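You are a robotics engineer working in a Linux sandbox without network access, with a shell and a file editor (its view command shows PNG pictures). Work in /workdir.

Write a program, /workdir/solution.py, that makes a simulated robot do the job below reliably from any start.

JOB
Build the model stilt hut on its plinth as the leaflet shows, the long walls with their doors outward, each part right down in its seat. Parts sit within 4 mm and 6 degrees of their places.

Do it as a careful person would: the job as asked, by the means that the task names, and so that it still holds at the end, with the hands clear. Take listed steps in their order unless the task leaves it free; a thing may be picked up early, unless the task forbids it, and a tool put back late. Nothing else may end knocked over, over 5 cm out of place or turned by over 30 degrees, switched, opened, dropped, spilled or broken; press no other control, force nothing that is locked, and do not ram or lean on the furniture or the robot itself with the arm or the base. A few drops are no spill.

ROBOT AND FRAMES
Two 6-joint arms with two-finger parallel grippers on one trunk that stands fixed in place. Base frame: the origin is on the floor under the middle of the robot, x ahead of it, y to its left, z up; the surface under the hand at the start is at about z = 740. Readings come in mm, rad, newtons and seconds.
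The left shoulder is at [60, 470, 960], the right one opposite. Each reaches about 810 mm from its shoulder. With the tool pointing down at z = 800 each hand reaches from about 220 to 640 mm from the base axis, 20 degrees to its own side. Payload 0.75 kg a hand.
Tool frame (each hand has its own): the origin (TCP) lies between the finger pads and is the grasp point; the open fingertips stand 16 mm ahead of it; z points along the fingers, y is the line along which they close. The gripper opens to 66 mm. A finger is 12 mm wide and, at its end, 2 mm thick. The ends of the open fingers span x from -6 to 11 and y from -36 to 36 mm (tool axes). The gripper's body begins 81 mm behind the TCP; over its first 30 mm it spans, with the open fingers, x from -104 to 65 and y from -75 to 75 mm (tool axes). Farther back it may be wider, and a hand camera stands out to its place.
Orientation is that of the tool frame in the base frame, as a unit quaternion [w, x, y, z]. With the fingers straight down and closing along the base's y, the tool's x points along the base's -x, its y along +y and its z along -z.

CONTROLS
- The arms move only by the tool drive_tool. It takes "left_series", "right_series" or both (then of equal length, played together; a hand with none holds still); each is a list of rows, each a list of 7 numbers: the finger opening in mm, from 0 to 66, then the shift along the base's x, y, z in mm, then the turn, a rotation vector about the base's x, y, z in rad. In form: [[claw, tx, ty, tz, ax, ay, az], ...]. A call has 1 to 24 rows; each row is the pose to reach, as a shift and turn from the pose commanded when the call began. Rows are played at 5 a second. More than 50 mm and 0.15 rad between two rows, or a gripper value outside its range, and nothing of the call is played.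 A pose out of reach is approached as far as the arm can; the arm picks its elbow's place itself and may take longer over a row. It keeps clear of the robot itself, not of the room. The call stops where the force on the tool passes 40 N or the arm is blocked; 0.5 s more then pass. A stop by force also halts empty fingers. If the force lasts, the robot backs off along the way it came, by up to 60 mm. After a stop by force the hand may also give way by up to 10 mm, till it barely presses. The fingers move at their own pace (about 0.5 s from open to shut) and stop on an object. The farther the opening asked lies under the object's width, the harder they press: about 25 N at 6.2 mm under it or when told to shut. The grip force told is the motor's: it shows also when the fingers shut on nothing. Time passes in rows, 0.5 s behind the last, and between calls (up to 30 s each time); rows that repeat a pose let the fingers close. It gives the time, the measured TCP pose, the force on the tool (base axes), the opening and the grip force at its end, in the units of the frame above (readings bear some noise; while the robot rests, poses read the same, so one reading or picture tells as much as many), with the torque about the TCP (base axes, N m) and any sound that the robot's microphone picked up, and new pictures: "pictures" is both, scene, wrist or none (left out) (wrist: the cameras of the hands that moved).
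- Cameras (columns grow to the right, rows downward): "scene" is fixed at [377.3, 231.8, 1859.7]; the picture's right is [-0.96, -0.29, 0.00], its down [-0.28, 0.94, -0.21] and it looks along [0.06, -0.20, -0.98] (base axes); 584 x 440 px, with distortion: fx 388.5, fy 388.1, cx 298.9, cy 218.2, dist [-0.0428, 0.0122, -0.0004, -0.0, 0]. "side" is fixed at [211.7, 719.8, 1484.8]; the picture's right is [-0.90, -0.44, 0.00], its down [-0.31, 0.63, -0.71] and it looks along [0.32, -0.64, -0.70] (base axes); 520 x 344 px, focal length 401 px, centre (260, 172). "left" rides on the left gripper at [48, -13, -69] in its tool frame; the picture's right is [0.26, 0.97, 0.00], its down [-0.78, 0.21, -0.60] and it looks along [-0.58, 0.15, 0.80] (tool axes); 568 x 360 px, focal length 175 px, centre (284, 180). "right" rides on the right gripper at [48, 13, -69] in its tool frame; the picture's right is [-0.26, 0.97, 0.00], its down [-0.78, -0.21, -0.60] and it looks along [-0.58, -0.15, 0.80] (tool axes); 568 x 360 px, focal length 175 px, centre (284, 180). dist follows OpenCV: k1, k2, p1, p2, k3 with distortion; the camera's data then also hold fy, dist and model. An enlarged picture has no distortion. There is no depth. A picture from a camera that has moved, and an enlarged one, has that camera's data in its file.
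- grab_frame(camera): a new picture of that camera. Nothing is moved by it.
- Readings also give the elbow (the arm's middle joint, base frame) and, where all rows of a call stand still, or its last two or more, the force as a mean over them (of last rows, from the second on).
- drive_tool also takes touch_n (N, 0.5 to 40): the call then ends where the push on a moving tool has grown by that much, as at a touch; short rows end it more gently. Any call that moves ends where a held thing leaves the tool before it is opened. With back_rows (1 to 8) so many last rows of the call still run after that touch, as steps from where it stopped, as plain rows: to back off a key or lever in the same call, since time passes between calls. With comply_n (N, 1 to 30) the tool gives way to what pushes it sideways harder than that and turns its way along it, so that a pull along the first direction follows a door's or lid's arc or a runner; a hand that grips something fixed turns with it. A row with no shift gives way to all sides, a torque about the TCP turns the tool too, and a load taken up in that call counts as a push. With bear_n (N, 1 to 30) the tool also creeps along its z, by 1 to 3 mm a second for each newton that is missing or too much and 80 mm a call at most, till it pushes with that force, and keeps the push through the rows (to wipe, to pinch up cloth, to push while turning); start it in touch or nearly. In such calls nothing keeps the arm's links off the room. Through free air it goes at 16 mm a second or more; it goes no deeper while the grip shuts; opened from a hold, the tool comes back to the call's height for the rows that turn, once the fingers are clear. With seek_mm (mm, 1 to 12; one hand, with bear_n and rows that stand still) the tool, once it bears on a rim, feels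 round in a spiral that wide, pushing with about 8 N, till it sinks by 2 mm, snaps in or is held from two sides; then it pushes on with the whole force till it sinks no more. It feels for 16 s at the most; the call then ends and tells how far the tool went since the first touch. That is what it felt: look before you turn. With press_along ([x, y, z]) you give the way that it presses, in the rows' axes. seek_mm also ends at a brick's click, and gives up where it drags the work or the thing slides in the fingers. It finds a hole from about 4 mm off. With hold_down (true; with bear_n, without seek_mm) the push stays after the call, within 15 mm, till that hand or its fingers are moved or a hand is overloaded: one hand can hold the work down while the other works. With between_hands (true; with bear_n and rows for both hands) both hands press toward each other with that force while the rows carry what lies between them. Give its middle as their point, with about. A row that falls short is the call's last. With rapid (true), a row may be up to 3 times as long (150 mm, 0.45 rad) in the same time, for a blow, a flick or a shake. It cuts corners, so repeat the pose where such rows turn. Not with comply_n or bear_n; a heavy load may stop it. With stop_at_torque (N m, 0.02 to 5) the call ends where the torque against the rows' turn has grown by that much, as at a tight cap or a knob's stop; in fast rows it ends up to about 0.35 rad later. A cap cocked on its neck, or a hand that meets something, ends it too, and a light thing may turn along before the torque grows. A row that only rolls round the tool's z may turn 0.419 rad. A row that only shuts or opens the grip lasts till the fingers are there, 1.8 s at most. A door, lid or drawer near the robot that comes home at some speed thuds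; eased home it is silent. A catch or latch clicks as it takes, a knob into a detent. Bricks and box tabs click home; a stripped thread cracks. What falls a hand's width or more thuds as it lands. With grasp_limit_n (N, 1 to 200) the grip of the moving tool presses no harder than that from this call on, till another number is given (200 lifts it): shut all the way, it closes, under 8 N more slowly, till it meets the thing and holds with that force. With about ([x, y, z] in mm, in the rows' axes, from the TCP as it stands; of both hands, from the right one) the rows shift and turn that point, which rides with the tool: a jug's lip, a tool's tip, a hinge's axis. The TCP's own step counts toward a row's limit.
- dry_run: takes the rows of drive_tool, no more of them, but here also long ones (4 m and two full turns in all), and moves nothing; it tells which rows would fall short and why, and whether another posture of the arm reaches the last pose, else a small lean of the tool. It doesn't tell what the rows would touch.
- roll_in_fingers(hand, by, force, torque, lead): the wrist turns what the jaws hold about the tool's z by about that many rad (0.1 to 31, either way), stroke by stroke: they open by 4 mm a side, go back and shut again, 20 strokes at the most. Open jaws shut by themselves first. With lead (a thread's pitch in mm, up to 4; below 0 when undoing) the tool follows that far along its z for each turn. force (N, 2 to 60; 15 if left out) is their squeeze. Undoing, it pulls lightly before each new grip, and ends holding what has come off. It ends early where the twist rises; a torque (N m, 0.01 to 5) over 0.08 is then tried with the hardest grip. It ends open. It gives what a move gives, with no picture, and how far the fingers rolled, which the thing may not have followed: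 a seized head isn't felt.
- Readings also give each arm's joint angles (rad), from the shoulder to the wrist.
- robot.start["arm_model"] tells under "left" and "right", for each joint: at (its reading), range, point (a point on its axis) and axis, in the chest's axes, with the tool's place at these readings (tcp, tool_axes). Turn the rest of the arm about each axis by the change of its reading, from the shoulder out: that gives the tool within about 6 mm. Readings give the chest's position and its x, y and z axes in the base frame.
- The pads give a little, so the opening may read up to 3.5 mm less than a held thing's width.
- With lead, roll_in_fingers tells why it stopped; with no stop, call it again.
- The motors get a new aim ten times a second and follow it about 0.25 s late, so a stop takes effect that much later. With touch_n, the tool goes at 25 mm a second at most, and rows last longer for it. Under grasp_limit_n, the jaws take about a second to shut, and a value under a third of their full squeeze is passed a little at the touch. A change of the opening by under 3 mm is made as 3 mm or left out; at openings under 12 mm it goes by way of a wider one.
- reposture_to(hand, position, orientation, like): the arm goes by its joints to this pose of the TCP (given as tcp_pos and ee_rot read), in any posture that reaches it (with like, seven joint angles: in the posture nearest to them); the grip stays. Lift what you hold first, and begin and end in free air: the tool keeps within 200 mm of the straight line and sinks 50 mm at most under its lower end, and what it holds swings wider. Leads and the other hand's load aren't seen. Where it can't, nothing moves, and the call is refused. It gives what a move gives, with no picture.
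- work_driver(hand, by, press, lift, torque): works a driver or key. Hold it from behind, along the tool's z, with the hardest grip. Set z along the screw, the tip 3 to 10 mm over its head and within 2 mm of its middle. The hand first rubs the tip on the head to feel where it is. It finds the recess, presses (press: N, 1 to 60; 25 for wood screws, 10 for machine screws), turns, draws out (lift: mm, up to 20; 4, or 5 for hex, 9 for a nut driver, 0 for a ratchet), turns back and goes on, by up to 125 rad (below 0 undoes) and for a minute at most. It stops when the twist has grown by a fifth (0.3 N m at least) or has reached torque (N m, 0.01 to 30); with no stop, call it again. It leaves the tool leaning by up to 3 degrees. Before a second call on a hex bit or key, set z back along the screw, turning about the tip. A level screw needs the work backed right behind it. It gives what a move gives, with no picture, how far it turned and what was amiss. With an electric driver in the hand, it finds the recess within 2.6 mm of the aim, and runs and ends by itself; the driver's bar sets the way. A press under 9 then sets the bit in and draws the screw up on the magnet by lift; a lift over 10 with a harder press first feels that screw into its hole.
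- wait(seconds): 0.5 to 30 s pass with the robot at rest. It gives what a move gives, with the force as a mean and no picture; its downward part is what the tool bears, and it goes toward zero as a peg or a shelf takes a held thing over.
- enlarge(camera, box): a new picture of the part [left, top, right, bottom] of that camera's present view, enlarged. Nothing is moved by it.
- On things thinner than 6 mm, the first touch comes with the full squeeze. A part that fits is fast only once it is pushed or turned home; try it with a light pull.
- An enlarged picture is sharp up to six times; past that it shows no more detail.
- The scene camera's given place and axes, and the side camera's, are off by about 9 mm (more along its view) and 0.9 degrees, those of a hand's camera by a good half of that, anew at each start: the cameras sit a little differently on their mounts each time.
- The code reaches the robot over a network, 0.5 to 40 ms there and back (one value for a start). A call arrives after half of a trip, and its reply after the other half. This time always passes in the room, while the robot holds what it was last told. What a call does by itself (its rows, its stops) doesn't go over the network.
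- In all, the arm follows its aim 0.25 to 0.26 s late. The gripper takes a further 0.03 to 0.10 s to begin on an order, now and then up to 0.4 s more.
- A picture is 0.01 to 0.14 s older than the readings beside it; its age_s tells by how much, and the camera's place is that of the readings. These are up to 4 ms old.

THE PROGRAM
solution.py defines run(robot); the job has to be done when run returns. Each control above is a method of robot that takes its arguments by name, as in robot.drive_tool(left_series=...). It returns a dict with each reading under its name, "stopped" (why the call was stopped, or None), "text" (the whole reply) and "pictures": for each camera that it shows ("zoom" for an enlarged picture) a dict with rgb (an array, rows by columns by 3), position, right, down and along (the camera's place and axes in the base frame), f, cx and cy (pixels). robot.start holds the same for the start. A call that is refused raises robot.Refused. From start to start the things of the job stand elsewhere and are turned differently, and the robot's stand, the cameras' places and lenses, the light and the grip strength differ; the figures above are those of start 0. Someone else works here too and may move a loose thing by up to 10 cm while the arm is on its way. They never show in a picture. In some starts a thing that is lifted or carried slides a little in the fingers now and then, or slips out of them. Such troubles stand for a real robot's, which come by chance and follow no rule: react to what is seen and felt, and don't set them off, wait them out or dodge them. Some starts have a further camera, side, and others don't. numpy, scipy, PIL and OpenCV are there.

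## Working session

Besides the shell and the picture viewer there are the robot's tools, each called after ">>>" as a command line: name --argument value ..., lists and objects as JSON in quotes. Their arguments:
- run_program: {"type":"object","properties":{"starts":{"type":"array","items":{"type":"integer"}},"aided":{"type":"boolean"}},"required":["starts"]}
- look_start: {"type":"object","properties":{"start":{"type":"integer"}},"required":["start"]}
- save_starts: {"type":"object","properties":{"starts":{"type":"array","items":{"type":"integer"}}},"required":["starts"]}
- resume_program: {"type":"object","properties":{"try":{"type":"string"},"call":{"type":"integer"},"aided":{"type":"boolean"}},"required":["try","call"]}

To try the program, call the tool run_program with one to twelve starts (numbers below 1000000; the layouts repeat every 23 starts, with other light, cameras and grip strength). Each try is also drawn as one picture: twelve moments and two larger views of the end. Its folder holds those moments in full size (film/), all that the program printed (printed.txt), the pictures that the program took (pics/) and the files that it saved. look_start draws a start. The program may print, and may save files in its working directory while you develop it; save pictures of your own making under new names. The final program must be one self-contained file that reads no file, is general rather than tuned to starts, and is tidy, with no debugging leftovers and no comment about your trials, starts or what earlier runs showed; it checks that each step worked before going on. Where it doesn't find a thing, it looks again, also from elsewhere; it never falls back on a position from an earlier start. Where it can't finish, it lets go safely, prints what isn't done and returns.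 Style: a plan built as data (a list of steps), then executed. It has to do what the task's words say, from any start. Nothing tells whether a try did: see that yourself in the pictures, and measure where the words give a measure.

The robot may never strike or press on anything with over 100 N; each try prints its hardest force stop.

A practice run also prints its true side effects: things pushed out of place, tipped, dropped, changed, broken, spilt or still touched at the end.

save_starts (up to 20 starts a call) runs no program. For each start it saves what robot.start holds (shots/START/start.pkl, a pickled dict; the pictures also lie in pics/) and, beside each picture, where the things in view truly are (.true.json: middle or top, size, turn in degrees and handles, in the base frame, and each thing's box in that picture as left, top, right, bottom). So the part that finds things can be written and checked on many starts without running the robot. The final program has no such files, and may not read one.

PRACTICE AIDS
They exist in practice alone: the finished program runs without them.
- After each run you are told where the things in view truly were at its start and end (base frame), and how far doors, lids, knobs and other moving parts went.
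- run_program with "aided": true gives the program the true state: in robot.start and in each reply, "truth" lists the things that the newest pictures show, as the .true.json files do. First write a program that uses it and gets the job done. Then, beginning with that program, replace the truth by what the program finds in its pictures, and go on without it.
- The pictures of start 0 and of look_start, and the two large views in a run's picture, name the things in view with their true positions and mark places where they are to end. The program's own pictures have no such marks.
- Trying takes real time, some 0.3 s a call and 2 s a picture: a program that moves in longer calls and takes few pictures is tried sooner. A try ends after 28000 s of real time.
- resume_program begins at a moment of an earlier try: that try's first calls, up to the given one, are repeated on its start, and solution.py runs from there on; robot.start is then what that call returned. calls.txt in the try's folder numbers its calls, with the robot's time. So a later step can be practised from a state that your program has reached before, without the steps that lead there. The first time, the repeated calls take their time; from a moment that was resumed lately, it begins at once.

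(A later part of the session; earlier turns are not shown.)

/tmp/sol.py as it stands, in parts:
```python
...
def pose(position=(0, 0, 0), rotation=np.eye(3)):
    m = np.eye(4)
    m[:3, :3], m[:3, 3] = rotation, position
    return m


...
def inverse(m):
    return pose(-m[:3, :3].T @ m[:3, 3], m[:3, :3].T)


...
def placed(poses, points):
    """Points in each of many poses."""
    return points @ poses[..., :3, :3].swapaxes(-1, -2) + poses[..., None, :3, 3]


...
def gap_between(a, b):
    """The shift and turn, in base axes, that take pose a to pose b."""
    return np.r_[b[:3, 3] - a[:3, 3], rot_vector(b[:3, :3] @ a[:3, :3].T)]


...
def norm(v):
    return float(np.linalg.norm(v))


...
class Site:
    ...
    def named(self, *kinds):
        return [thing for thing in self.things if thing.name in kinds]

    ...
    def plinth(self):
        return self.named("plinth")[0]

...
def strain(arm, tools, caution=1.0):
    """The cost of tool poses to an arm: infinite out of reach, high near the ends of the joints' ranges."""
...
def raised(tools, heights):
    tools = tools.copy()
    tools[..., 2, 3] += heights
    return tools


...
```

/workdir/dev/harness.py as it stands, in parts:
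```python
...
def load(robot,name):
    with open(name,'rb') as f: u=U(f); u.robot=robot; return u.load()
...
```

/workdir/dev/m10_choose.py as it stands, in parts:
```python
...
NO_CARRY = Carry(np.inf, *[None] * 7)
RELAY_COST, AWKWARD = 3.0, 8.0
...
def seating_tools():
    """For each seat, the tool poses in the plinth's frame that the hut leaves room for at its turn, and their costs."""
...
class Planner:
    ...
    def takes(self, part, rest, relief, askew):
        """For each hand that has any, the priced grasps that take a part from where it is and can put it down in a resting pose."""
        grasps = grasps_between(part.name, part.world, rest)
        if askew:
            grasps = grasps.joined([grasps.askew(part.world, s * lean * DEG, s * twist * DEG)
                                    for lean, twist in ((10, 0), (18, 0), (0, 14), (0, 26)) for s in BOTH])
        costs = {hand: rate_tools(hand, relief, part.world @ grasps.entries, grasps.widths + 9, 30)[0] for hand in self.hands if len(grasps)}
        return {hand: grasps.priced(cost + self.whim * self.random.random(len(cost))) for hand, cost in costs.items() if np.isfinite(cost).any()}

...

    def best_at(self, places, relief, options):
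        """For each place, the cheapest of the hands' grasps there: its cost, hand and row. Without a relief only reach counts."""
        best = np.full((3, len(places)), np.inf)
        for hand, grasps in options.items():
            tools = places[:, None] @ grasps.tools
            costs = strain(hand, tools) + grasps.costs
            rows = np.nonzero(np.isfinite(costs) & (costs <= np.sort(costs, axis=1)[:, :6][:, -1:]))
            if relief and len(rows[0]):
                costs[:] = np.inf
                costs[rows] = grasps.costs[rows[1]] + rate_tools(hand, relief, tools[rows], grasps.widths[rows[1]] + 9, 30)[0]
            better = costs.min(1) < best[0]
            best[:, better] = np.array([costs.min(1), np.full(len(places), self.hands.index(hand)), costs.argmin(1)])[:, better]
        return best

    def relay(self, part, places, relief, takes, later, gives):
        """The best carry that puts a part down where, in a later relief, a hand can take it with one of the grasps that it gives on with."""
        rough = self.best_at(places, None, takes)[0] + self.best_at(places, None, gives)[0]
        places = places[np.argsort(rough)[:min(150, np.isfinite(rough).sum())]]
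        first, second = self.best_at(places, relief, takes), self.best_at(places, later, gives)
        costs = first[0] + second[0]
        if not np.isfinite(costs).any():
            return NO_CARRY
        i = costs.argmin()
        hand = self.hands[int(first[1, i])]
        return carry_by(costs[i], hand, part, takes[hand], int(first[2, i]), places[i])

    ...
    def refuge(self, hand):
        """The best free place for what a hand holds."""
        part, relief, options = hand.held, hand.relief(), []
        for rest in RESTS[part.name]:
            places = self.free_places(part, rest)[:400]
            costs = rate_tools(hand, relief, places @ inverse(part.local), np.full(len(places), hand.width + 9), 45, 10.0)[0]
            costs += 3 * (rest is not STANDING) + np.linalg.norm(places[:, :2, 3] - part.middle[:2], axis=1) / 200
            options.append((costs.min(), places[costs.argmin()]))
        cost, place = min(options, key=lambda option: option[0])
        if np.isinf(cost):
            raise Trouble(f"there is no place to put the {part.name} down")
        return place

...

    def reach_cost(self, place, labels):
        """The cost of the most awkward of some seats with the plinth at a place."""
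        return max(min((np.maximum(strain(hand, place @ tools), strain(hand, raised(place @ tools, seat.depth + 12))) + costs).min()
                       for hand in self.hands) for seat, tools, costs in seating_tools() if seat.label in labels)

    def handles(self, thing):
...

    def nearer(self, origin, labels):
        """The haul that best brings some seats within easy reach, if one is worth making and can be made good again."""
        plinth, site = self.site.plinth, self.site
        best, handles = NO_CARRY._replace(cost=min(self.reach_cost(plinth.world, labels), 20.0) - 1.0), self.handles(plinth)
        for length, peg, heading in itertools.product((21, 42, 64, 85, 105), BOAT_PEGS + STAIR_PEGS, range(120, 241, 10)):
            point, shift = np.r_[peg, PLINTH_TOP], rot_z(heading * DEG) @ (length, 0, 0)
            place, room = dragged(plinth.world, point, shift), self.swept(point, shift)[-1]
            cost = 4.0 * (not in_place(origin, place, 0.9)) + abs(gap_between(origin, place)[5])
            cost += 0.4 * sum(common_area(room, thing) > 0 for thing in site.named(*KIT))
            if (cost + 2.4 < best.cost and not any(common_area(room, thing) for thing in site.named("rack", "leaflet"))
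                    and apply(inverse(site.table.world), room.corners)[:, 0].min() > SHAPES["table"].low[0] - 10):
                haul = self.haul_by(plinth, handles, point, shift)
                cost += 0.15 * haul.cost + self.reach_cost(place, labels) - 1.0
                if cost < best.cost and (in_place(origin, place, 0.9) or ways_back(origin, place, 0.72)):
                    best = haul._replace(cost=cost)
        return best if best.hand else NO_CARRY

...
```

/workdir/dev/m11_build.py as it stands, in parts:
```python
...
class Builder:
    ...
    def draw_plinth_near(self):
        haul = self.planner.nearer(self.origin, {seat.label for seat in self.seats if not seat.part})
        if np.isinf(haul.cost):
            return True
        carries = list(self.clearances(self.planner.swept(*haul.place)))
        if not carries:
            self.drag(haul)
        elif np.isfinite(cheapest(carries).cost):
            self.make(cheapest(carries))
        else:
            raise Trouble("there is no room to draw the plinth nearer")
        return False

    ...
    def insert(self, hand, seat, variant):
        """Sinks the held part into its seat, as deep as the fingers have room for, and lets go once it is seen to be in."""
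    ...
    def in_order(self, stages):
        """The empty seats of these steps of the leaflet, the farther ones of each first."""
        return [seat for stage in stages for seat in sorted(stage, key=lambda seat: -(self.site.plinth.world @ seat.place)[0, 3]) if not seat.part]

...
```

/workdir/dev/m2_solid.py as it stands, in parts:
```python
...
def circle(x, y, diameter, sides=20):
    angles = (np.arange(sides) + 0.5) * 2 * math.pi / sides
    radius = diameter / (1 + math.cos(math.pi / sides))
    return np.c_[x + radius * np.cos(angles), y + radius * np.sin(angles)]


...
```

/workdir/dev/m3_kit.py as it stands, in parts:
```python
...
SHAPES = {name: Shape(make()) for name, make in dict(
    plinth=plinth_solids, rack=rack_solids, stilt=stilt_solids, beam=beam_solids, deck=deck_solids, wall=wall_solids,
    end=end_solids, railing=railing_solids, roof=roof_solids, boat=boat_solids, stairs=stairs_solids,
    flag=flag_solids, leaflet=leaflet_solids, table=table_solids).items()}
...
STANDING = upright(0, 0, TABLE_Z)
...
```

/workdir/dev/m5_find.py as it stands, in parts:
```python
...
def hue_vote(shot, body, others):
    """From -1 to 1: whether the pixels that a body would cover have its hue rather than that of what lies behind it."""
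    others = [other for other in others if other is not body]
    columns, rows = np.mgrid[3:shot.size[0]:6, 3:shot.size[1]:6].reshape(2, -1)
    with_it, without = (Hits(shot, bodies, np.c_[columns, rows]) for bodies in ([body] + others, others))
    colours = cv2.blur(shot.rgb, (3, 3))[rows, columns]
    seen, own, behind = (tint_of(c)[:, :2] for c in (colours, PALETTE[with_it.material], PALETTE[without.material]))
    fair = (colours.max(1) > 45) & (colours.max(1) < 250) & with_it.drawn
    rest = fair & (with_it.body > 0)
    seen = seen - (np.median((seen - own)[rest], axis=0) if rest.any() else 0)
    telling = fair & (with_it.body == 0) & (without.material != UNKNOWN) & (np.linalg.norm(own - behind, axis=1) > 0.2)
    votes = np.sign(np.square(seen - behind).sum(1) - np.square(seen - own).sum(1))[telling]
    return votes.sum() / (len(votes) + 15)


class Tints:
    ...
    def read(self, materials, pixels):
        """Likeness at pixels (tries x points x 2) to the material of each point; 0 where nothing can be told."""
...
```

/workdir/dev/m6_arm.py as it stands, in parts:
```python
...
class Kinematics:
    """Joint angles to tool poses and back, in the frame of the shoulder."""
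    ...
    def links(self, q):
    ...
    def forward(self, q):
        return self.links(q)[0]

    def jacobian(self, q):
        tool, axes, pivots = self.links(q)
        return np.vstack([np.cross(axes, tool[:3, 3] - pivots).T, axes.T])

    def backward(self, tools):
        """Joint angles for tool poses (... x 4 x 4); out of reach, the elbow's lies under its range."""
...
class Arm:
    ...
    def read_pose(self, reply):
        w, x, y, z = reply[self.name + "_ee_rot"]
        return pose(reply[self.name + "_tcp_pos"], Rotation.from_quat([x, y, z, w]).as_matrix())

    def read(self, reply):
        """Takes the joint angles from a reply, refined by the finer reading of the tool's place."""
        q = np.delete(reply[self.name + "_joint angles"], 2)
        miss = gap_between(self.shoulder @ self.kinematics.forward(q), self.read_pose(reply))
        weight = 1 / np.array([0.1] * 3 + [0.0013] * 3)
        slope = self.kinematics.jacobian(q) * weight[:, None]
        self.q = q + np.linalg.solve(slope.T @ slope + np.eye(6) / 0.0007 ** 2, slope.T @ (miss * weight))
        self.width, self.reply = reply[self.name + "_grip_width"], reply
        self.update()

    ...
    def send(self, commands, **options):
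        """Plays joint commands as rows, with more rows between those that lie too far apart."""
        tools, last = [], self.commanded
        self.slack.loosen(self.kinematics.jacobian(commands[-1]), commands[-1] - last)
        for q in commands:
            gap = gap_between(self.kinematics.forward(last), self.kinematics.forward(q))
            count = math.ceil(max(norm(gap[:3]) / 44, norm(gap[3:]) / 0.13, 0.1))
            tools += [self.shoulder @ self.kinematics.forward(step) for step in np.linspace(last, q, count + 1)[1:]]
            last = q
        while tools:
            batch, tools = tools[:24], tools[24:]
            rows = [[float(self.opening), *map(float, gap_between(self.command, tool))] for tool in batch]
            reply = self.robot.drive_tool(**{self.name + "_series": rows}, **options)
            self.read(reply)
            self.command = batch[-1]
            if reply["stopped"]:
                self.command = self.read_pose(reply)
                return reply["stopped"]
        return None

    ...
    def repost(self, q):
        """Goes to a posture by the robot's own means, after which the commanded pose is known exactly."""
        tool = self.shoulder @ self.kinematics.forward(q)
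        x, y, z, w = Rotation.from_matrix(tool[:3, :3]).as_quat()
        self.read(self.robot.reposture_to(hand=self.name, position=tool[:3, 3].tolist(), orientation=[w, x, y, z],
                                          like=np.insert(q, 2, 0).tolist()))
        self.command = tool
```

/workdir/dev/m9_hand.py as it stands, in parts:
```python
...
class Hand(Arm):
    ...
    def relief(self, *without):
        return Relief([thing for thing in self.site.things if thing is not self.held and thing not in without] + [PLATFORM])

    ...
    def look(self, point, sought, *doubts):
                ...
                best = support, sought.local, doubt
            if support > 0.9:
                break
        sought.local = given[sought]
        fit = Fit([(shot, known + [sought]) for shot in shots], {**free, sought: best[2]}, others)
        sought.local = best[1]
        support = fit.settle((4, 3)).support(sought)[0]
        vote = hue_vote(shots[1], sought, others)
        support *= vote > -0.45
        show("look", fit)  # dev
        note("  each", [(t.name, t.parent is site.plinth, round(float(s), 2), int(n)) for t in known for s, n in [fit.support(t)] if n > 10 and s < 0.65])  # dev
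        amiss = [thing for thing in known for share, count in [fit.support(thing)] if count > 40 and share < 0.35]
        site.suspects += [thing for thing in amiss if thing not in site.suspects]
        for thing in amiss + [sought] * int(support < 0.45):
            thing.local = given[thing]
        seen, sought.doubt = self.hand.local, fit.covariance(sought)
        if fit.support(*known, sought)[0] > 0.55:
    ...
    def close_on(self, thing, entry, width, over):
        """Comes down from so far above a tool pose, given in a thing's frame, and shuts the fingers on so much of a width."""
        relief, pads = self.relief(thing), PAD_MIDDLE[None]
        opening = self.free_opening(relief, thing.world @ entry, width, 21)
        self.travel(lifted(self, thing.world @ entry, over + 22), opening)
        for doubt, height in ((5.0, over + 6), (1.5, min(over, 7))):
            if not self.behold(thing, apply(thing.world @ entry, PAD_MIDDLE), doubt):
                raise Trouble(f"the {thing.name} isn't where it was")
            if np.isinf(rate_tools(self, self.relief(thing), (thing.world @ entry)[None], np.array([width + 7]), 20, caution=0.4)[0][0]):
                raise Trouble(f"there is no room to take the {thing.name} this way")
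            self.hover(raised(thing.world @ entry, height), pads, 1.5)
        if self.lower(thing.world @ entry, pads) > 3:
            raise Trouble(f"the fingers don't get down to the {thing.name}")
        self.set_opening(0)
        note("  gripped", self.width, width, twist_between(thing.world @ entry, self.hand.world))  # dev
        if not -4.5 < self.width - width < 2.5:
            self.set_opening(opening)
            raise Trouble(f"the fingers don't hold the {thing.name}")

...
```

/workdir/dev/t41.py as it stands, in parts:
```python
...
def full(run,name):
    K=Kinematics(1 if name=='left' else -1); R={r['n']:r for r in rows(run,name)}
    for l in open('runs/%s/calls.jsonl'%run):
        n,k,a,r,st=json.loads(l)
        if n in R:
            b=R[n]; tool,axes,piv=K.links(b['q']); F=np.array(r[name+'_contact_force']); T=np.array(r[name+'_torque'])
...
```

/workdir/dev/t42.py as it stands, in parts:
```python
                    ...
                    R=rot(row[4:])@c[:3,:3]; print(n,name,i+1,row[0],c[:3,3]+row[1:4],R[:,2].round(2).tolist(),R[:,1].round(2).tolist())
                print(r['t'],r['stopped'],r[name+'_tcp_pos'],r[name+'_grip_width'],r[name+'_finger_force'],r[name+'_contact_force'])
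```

View /workdir/v/a.png

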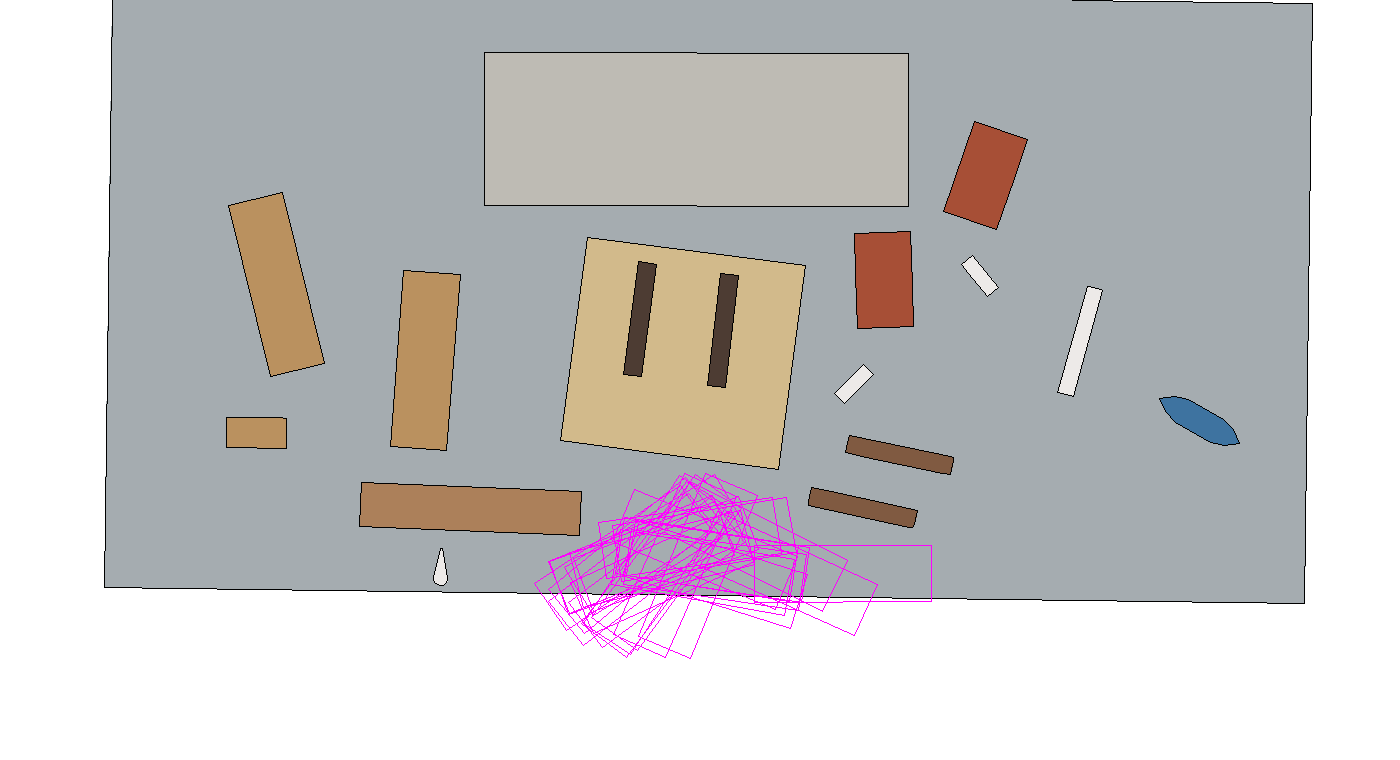

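```bash
cd /workdir && grep -B16 "no room to take" runs/044_start46/log.txt | cut -c1-200 | head -30; sed -n 12,60p dev/t28.py
```

```text
  lower 0.46 [0.33 0.2  0.8 ] [-1.86 -1.03  0.47] [  6.1 -10.4  -3.5] None
  lower -1.5 [ 0.68 -0.8   0.86] [-2.27 -1.23  0.35] [ 5.  -8.7  0.6] None
  lower -3.0 [ 0.69 -1.08  0.91] [-2.88 -1.53  0.16] [ 6.  -9.2  1. ] None
  lower -4.5 [ 0.86 -1.3   1.  ] [-3.03 -1.62  0.17] [-1.6  3.4  9.6] None
  lower -6.0 [ 0.98 -1.48  0.14] [-0.46 -0.16  0.14] [-7.4 11.6  9.1] None
  rests 0.12
  alone 0.91 [-2.77 -0.85 -0.05  0.02  0.    0.15]
  #119 look t993
  each []
  look deck [  0.94 371.16] vote 0.85 all [  0.79 237.36] bias [ 0.07  0.17  0.23  0.04 -0.    0.17] sd [0.84 0.76 0.05 0.05 0.05 0.23]
== back deck board right cost 3.85 tilt 51.0 at [-15.56   0.    16.98]  t 951.6
  alone 0.86 [ 0.23 -0.44 -0.11  0.02 -0.04  0.28]
  alone 0.94 [ 0.84 -0.57 -0.57 -0.18 -0.08  0.4 ]
  #120 look t998
  each []
  look deck [  0.95 311.4 ] vote 0.98 all [  0.85 274.4 ] bias [ 0.27 -0.77  0.03 -0.11 -0.04  0.05] sd [0.91 0.84 0.45 0.4  0.16 0.24]
TROUBLE there is no room to take the deck this way
    for k in KIT:
        while s.lacking(k):
            part=Body(k,SHAPES[k],STANDING); pl=b.planner.free_places(part,STANDING); want=(400,400 if k=='flag' else -450)
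            part.local=pl[np.linalg.norm(pl[:,:2,3]-want,axis=1).argmin()]; s.things.append(part)
    return b
def plan_all(b):
    P=b.site.plinth; out=[]; m11_build.note=lambda *a:None
    def make(c):
        out.append('%s%s%s%.0f'%(c.part.name[:2],'' if c.seat else '^' if c.place[2,3]>760 else '>',c.hand.name[0].upper(),c.cost)+('' if np.allclose(c.grasp,c.entry) else '/'))
        c.part.local=c.place; c.part.parent=P if c.seat else None
        if c.seat: c.seat.part=c.part
    def drag(h):
        O=b.origin; P.local=dragged(P.world,*h.place); b.hauled=inverse(O)@P.world; out.append('HAUL%s%.1f(%d,%d,%d)'%(h.hand.name[0].upper(),h.cost,*(gap_between(b.origin,P.world)*[1,1,1,57,57,57])[[0,1,5]]))
    b.make,b.drag,b.follow_up=make,drag,lambda:None
    for step in make_plan(b)[4:-2]:
        t=time.time()
        for k in range(12):
            try:
                if step.act(*step.arguments): break
            except Trouble as e:
                out.append('!!'+str(e)[-22:])
                if k>1: return ' '.join(out)
        if 'seat' not in step.title: out.append('|%d'%(time.time()-t))
    return ' '.join(out)
def one(n):
    b=world(n); P=b.site.plinth; t=time.time(); head='%d (%d,%d,%d) '%(n-23,*P.world[:2,3],yaw_of(P.world)/DEG); out=plan_all(b)
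    return head+'t%.0f '%(time.time()-t)+out
if __name__=='__main__':
    ns=[int(a)+23 for a in sys.argv[1:]] or range(23,46)
    with mp.Pool(2) as p:
        for r in p.imap(one,ns): print(r,flush=True)
```

```bash
cd /workdir && cat > dev/ed.py <<'E'
def sub(f,a,b,n=1):
    f='/workdir/dev/'+f; s=open(f).read(); assert s.count(a)>=1,(f,a); assert n==0 or s.count(a)==1,('twice',f,a); open(f,'w').write(s.replace(a,b))
E
python3 - <<'E'
import sys; sys.path.insert(0,'dev')
from ed import sub
sub('m5_find.py','return votes.sum() / (len(votes) + 15)','return votes.sum() / (len(votes) + 40)')
sub('m9_hand.py','support *= vote > -0.45','support *= vote > -0.65')
sub('m9_hand.py','np.array([width + 7]), 20, caution=0.4)','np.array([width + 7]), 20, 2.5, 0.4)')
sub('m10_choose.py','part.world @ grasps.entries, grasps.widths + 9, 30)[0] for hand','part.world @ grasps.entries, grasps.widths + 9, 30, 1.5)[0] for hand')
sub('m10_choose.py','''    def reach_cost(self, place, labels):
        """The cost of the most awkward of some seats with the plinth at a place."""
        return max(min((np.maximum(strain(hand, place @ tools), strain(hand, raised(place @ tools, seat.depth + 12))) + costs).min()
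                       for hand in self.hands) for seat, tools, costs in seating_tools() if seat.label in labels)
''','''    def detours(self, kind):
        """What each hand pays for having parts of a kind passed to it."""
        parts = [part for part in self.site.named(kind) if part.parent is not self.site.plinth]
        takers = {hand for part in parts for hand in self.takes(part, STANDING, self.hands[0].relief(part), False)}
        return {hand: (hand not in takers) * (RELAY_COST - 1 + SHAPES[kind].radius / 40) for hand in self.hands}

    def reach_cost(self, place, detours):
        """How awkward some seats are to fill with the plinth at a place, the worst ones counting most."""
        costs = [min((np.maximum(strain(hand, place @ tools), strain(hand, raised(place @ tools, seat.depth + 12))) + costs).min() + detour
                     for hand, detour in detours[seat.label].items()) for seat, tools, costs in seating_tools() if seat.label in detours]
        return float(np.linalg.norm(np.minimum(costs, 20), 3))
''')
sub('m10_choose.py','''    def nearer(self, origin, labels):''','''    def nearer(self, origin, seats):''')
sub('m10_choose.py','''        plinth, site = self.site.plinth, self.site
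        best, handles = NO_CARRY._replace(cost=min(self.reach_cost(plinth.world, labels), 20.0) - 1.0), self.handles(plinth)
''','''        plinth, site, by_kind = self.site.plinth, self.site, {kind: self.detours(kind) for kind in {seat.kind for seat in seats}}
        detours = {seat.label: by_kind[seat.kind] for seat in seats}
        best, handles = NO_CARRY._replace(cost=self.reach_cost(plinth.world, detours)), self.handles(plinth)
        self.was = best.cost  # dev
''')
sub('m10_choose.py','if (cost + 2.4 < best.cost and','if (cost + 4 < best.cost and')
sub('m10_choose.py','self.reach_cost(place, labels) - 1.0','self.reach_cost(place, detours)')
sub('m11_build.py','self.planner.nearer(self.origin, {seat.label for seat in self.seats if not seat.part})','self.planner.nearer(self.origin, self.in_order(self.stages))')
sub('m10_choose.py','''        rough = self.best_at(places, None, takes)[0] + self.best_at(places, None, gives)[0]
        places = places[np.argsort(rough)[:min(150, np.isfinite(rough).sum())]]
        first, second = self.best_at(places, relief, takes), self.best_at(places, later, gives)
        costs = first[0] + second[0]
''','''        rough = self.best_at(places, None, takes)[0] + self.best_at(places, None, gives)[0] + self.brink(part, places)
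        places = places[np.argsort(rough)[:min(150, np.isfinite(rough).sum())]]
        first, second = self.best_at(places, relief, takes), self.best_at(places, later, gives)
        costs = first[0] + second[0] + self.brink(part, places)
''')
sub('m10_choose.py','''    def best_at(self''','''    def brink(self, part, places):
        """The cost of places near the table's edges, where a part that slips would fall to the floor."""
        table = self.site.table
        middles = placed(inverse(table.world) @ places, part.shape.centre[None])[:, 0, :2]
        return 2.5 * np.square(np.maximum(1 - (table.shape.high[:2] - abs(middles)).min(1) / 130, 0))

    def best_at(self''')
sub('m10_choose.py','''            costs += 3 * (rest is not STANDING) + np''','''            costs += 3 * (rest is not STANDING) + self.brink(part, places) + np''')
sub('t28.py','''out.append('HAUL%s%.1f(%d,%d,%d)'%(h.hand.name[0].upper(),h.cost,''','''out.append('HAUL%s%.1f<%.1f(%d,%d,%d)'%(h.hand.name[0].upper(),h.cost,b.planner.was,''')
E
time python3 dev/t28.py
```

```text
0 (528,5,-96) t36 HAULL6.9<8.9(-27,31,-1) |10 |8 stL1 stL2 stL1 stL1 beL2 beL4 deL4 deL4 waR3 waR2 en>R5 enL1 enR3 ra>R7 raL2 raR5 roR4 ro>R7 roR2 st>L6 stL1 boR2 flL0 |0
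1 (474,-74,83) t51 HAULR8.3<25.3(-40,1,-2) |10 bo^R2 bo>L5 st>R11/ |24 stL1 stR1 stL1 stL1 beL1 beL5 deL3 deL4 waR0 waR0 enR1 enR1 raR2 raR1 roR1 roR2 boL4 stR2 fl>L7 flR1 |0
2 (572,58,-90) t61 fl>L4 HAULL8.7<25.6(-40,-5,2) |23 ro>R6 ra>R6 |22 stL2 stL1 stL1 stL1 beL3 beL1 deL3 deL5 wa>R7 waL3 wa>R7 waL3 enR4 en>R7 enL1 raR3 raL3 roL3 ro>R7 roL3 stL1 boR2 flL1 |0
3 (469,-38,-87) t35 ro>R4 HAULR4.3<5.0(-39,14,0) |15 |5 stR1 stL1 stL1 stL1 beL4 beL3/ deL2 deL3 waR1 waR1 enR1 enR2 raR1 raR4 roR1 roR2 st>L4 stL1 boR1 flL1 |0
4 (522,50,-85) t31 HAULL6.2<6.3(-30,-23,4) |8 |8 stL2 stL1 stL1 stL1 beL4 beL2 deL2 deL3 waR6 waR2 enR3 enR5 raR2 ra>R7 raL2 roR2 ro>R7 roL2 boR1 stL1 flL1 |0
5 (530,44,-91) t31 |6 |7 stL2 stL3 stL1 stL1 beL1 beL3 deL4 deL4 wa>R8 waL3 waR3 en>R5 enL2 enR4 ra>R7 raL2 raR3 roL3 roR8/ st>L6 stL1 boR2 flL1 |0
6 (541,-27,-92) t36 be>L4 HAULR6.8<9.8(-37,-11,3) |16 |6 stR2 stL2 stL2 stL1 be>L5 beR1 beL2 deL5 deL5 waR2 waR1 enR2 enR4 raR2 raR5 roR1 roR3 st>L5 stL1 boR1 flL1 |0
7 (492,90,-87) t25 |3 |6 stL1 stL1 stL1 stL1 beL1 beL1 deL2 deL3 waL2 waL1 enL3 en>R5 enL1 raL3 ra>R6 raL2 ro>R5 roL1 ro>R6 roL2 stL1 boR2 flL1 |0
8 (541,-121,-91) t48 be>R4 HAULR7.7<8.2(-40,8,1) |15 de>L5 de^L4 de>R4 |18 stR2 stR1 stL2 stR2 beR1 be>L6 beR2 deR2 deR3 waR1 waR1 enR2 enR1 raR3 raR1 roR1 roR2 st>L6 stR1 boR1 flL1 |0
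9 (576,-20,-90) t52 bo>R4 be>R4 HAULL8.6<25.5(-37,-11,3) |33 |4 stR2 stL2 stL3 stL1 beR2 beL3 deL7 deL5 waR5 waR2 enR2 enR5 raR2 raR5 roR1 roR6 stL3 boR1 flL1 |0
10 (546,-51,-84) t48 ro>R4 be>L4 HAULR7.0<20.3(-38,-11,3) |19 st>L8/ |13 stR2 stL2 stR2 stL1 be>L6 beR1 beL3 deL4 deL5 waR3 waR1 enR1 enR4 raR2 raR6/ roR1 roR3 boR1 stR1 flL1 |0
11 (506,-75,-89) t26 HAULR5.7<7.4(-40,8,1) |7 |4 stR2 stL2 stL2 stL1 be>L8 beR2 beL4 deL5 deL5 waR1 waR1 enR1 enR4 raR1 raR4 roR1 roR3 st>L7 stL2 boR1 flL1 |0
12 (539,-84,1) t27 HAULR6.8<8.7(-17,34,-4) |7 |5 stL2 stR1 stL1 stR1 beL5 beL4 deL2 deL6 waR2 waR1 enR3 enR2 raR4 raR2 roR2 roR2 boR2 st>L6 stR1 flL4 |0
13 (548,-24,-90) t32 en>R4 HAULR5.8<11.1(-38,-11,3) |14 |5 stR2 stL2 stL2 stL1 beR1 beL2 deL5 deL5 waR3 waR3 enR1 enR3 raR2 raR4 roR1 roR4 st>L5 stL1 boR1 flL1 |0
14 (478,-70,-90) t21 |2 |5 stR2 stR1 stL1 stL2 beR1 be>L6 beR2 deL5 deL5 waR1 waR1 enR2 enR1 raR3 raR3 roR2 roR4/ stR2 boR1 flL1 |0
15 (485,-102,-92) t35 fl>R4 HAULR4.4<6.4(-39,15,0) |16 |5 stR1 stR1 stL1 stR1 beL2 beR2 deL4 deL4 waR1 waR0 enR1 enR2 raR3 raR2 roR1 roR2 st>L7 stL2 boR1 flR2 |0
16 (419,25,-167) t19 |2 |4 stL1 stL1 stL1 stL1 beL1 beL2 deL3 deL3 waR1 waR1 enR3 enR1 raR4 raR1 roR1 roR2 stL1 boR4 flL1 |0
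17 (477,76,175) t26 |4 |6 stL1 stL1 stL1 stL1 beL2 beL3/ deL1 deL3 waL3 waL1 enR4 enR3 raR4 raR2 roR2 roL2 stL2 bo>R6 boL1 fl>L6 flL2 |0
18 (458,73,-89) t28 |6 |6 stL1 stL1 stL1 stL1 beL1 beL1 deL2 deL3 wa>L4 waL1 waL2 enR3 enL4 raR3 ra>R6 raL1 roR3 ro>R6 roL2 stL1 boR1 flL1 |0
19 (546,-133,96) t71 wa>R4 ro>R4 HAULR13.3<25.4(-94,-41,5) |30 st^L3 st>R3 bo^R2 bo>L6 |24 stR1 stR1 stR1 stR1 beR2 be>L5 beR1 deL5 deL6 waR0 waR0 enR1 enR1 raR1 raR2 roR0 roR1 stR2 boL4 fl>L5 flR1 HAULR8.3<7.8(-32,-14,20) |0
20 (483,24,-89) t32 wa>R4 HAULL4.6<5.6(-25,-28,4) |16 |4 stL2 stL1 stL1 stL1 beR1 beL1 deL3 deL4 waR3 waR1 enR1 enR3 raR2 raR5 roR1 roR2 stL1 boR2 flL1 |0
21 (576,29,-89) t48 HAULL7.1<25.5(-40,8,1) |7 ra>R6 wa>R6 |26 stL3 stL2 stL2 stL1 beL3 beL2 deL4 deL5 waL5 waR3 enR4 en>R7 enL2 raR3 raL2 roR3 ro>R9 roL2 st>L5 stL1 boR2 flL1 |0
22 (581,-10,-104) t57 HAULL9.6<10.9(-38,15,1) |13 de>L8 de^L7 de>R8 ra>R6 |31 stL2 stR3 stL1 stL2 beL2 beL5 deR4 deL6 waR3 waR2 enL3 enR3 raL3 raR3 roL2 ro>R7 roR2 st>L5 stL1 boR2 flL1 |0
real	7m34.697s
user	14m4.969s
sys	0m17.566s
```

```bash
cd /workdir && python3 - <<'E'
import sys; sys.path.insert(0,'dev')
from ed import sub
sub('m10_choose.py','NO_CARRY._replace(cost=self.reach_cost(plinth.world, detours))','NO_CARRY._replace(cost=self.reach_cost(plinth.world, detours) - 0.6)')
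sub('m10_choose.py','cost += 0.4 * sum(common_area','cost += 0.6 * sum(common_area')
E
cat > dev/t44.py <<'E'
"all drive calls of a run in joint space"
import sys,json,pickle,os; sys.path.insert(0,'/workdir/dev')
from m6_arm import *
np.set_printoptions(suppress=True,precision=1,linewidth=220)
def calls(run,name):
    cache='/tmp/c_%s_%s.pkl'%(run,name)
    if os.path.exists(cache): return pickle.load(open(cache,'rb'))
    side=1 if name=='left' else -1; K=Kinematics(side); sh=pose((60,470*side,960)); out=[]; q0=None
    for l in open('/workdir/runs/%s/calls.jsonl'%run):
        n,k,a,r,st=json.loads(l)
        mine=k=='drive_tool' and name+'_series' in a
        if not (mine or k=='reposture_to' and a['hand']==name): continue
        q=np.delete(r[name+'_joint angles'],2)
        w,x,y,z=r[name+'_ee_rot']; T=pose(r[name+'_tcp_pos'],Rotation.from_quat([x,y,z,w]).as_matrix())
        miss=gap_between(sh@K.forward(q),T); wt=1/np.array([.1]*3+[.0013]*3); J=K.jacobian(q); S=J*wt[:,None]
        q=q+np.linalg.solve(S.T@S+np.eye(6)/.0007**2,S.T@(miss*wt))
        if mine and q0 is not None:
            c=np.array(st[name]['command']); rows=np.array(a[name+'_series'])
            qc=K.backward(inverse(sh)@np.array([c]+[pose(c[:3,3]+row[1:4],rot(row[4:])@c[:3,:3]) for row in rows]))
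            tool,axes,piv=K.links(q); F=np.array(r[name+'_contact_force']); Tq=np.array(r[name+'_torque'])
            out.append(dict(n=n,qc=qc,q=q,q0=q0,tau=np.r_[-np.cross(axes[:3],piv[3]-piv[:3])@F/1000,-axes[3:]@Tq],F=F,Tq=Tq,J=J,T=T,slack=np.array(st[name]['slack']),held=st[name]['held'],w=r[name+'_grip_width'],stopped=r['stopped'],t=r['t'],axes=axes,piv=piv))
        q0=q
    pickle.dump(out,open(cache,'wb')); return out
if __name__=='__main__':
    import matplotlib; matplotlib.use('Agg'); import matplotlib.pyplot as plt
    R=calls(sys.argv[1],sys.argv[2]); fig,ax=plt.subplots(6,3,figsize=(18,13))
    n=np.arange(len(R)); dq=np.array([r['q']-r['q0'] for r in R]); lag=np.array([r['qc'][-1]-r['q'] for r in R]); tau=np.array([r['tau'] for r in R]); short=np.array([len(r['qc'])<=5 for r in R]); sl=np.array([r['slack'] for r in R])
    for j in range(6):
        col=np.where(~short,'y',np.where(dq[:,j]>.002,'r',np.where(dq[:,j]<-.002,'b','0.7')))
        ax[j,0].scatter(n,1e3*lag[:,j],c=col,s=6); ax[j,0].plot(n,1e3*(sl[:,j]+sl[:,6+j]),'k',lw=.5); ax[j,0].plot(n,1e3*(sl[:,j]-sl[:,6+j]),'k',lw=.5)
        ax[j,1].scatter(n,tau[:,j],c=col,s=6); ax[j,2].scatter(1e3*lag[:,j],tau[:,j],c=col,s=6)
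    plt.tight_layout(); plt.savefig('/workdir/v/a.png',dpi=80)
E
python3 dev/t44.py 044_start47 right
```

```text
Traceback (most recent call last):
  File "/workdir/dev/t44.py", line 25, in <module>
    import matplotlib; matplotlib.use('Agg'); import matplotlib.pyplot as plt
    ^^^^^^^^^^^^^^^^^
ModuleNotFoundError: No module named 'matplotlib'
```

View /workdir/v/a.png

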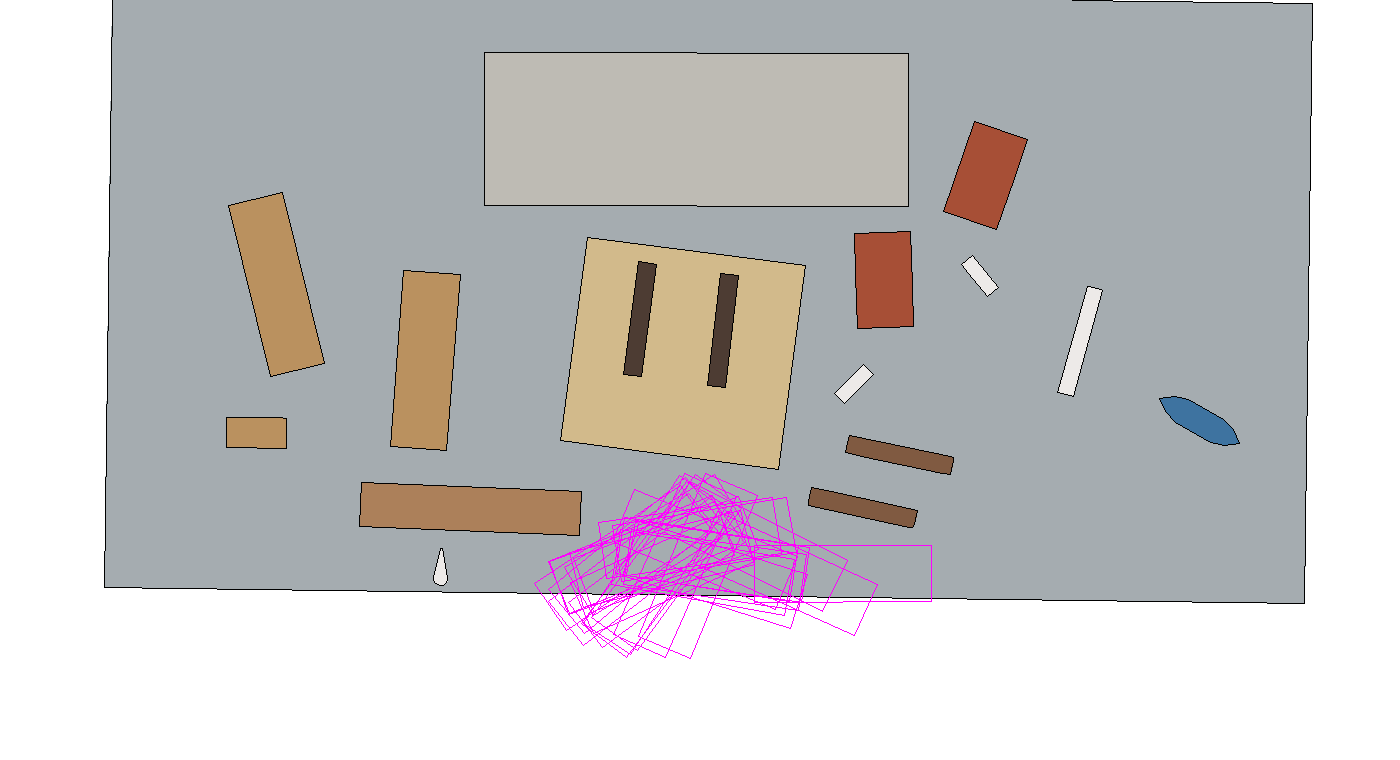

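```bash
cd /workdir && cat > dev/plot.py <<'E'
import cv2,numpy as np
C=dict(r=(0,0,220),b=(220,60,0),y=(0,190,220),g=(170,170,170),k=(0,0,0),n=(0,150,0))
def panel(x,y,c,lines=(),w=520,h=190,title=''):
    x,y=np.asarray(x,float),np.asarray(y,float); im=np.full((h,w,3),255,np.uint8); (x0,x1),(y0,y1)=np.percentile(x,[.3,99.7]),np.percentile(y,[.5,99.5]); y0,y1=y0-.1*(y1-y0),y1+.1*(y1-y0)
    P=lambda x,y:np.c_[40+(np.asarray(x)-x0)/(x1-x0+1e-12)*(w-46),h-14-(np.asarray(y)-y0)/(y1-y0+1e-12)*(h-18)].astype(np.int32)
    def ticks(a,b):
        s=10**np.floor(np.log10((b-a)/3+1e-12)); s*=next(m for m in (1,2,5,10) if (b-a)/(s*m)<7); return np.arange(np.ceil(a/s),b/s)*s
    for t in ticks(y0,y1): p=P([x0],[t])[0]; cv2.line(im,(40,int(p[1])),(w,int(p[1])),(230,230,230)); cv2.putText(im,'%.3g'%t,(0,int(p[1])+4),0,.36,(0,0,0))
    for t in ticks(x0,x1): p=P([t],[y0])[0]; cv2.putText(im,'%.3g'%t,(int(p[0])-8,h-2),0,.36,(0,0,0))
    for l in lines: cv2.polylines(im,[P(x,l)],False,(0,0,0))
    for k in 'gykrbn':
        for p in P(x,y)[np.asarray(c)==k]: cv2.circle(im,(int(p[0]),int(p[1])),1,C[k],-1)
    cv2.putText(im,title,(44,12),0,.4,(200,0,200)); return im
def grid(ps,cols,name='a.png'): cv2.imwrite('/workdir/v/'+name,np.vstack([np.hstack(ps[i:i+cols]) for i in range(0,len(ps),cols)]))
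E
python3 - <<'E'
s=open('dev/t44.py').read(); s=s[:s.index("if __name__")]+'''if __name__=='__main__':
    from plot import *
    R=calls(sys.argv[1],sys.argv[2]); ps=[]
    n=np.arange(len(R)); dq=np.array([r['q']-r['q0'] for r in R]); lag=np.array([r['qc'][-1]-r['q'] for r in R]); tau=np.array([r['tau'] for r in R]); short=np.array([len(r['qc'])<=5 for r in R]); sl=np.array([r['slack'] for r in R])
    for j in range(6):
        col=np.where(~short,'y',np.where(dq[:,j]>.002,'r',np.where(dq[:,j]<-.002,'b','g')))
        ps+=[panel(n,1e3*lag[:,j],col,[1e3*(sl[:,j]+sl[:,6+j]),1e3*(sl[:,j]-sl[:,6+j])],700,title='lag %d'%j),panel(n,tau[:,j],col,w=560,title='tau'),panel(1e3*lag[:,j],tau[:,j],col,w=300)]
    grid(ps,3)
'''; open('dev/t44.py','w').write(s)
E
python3 dev/t44.py 044_start47 right
```

```text
(no output)
```

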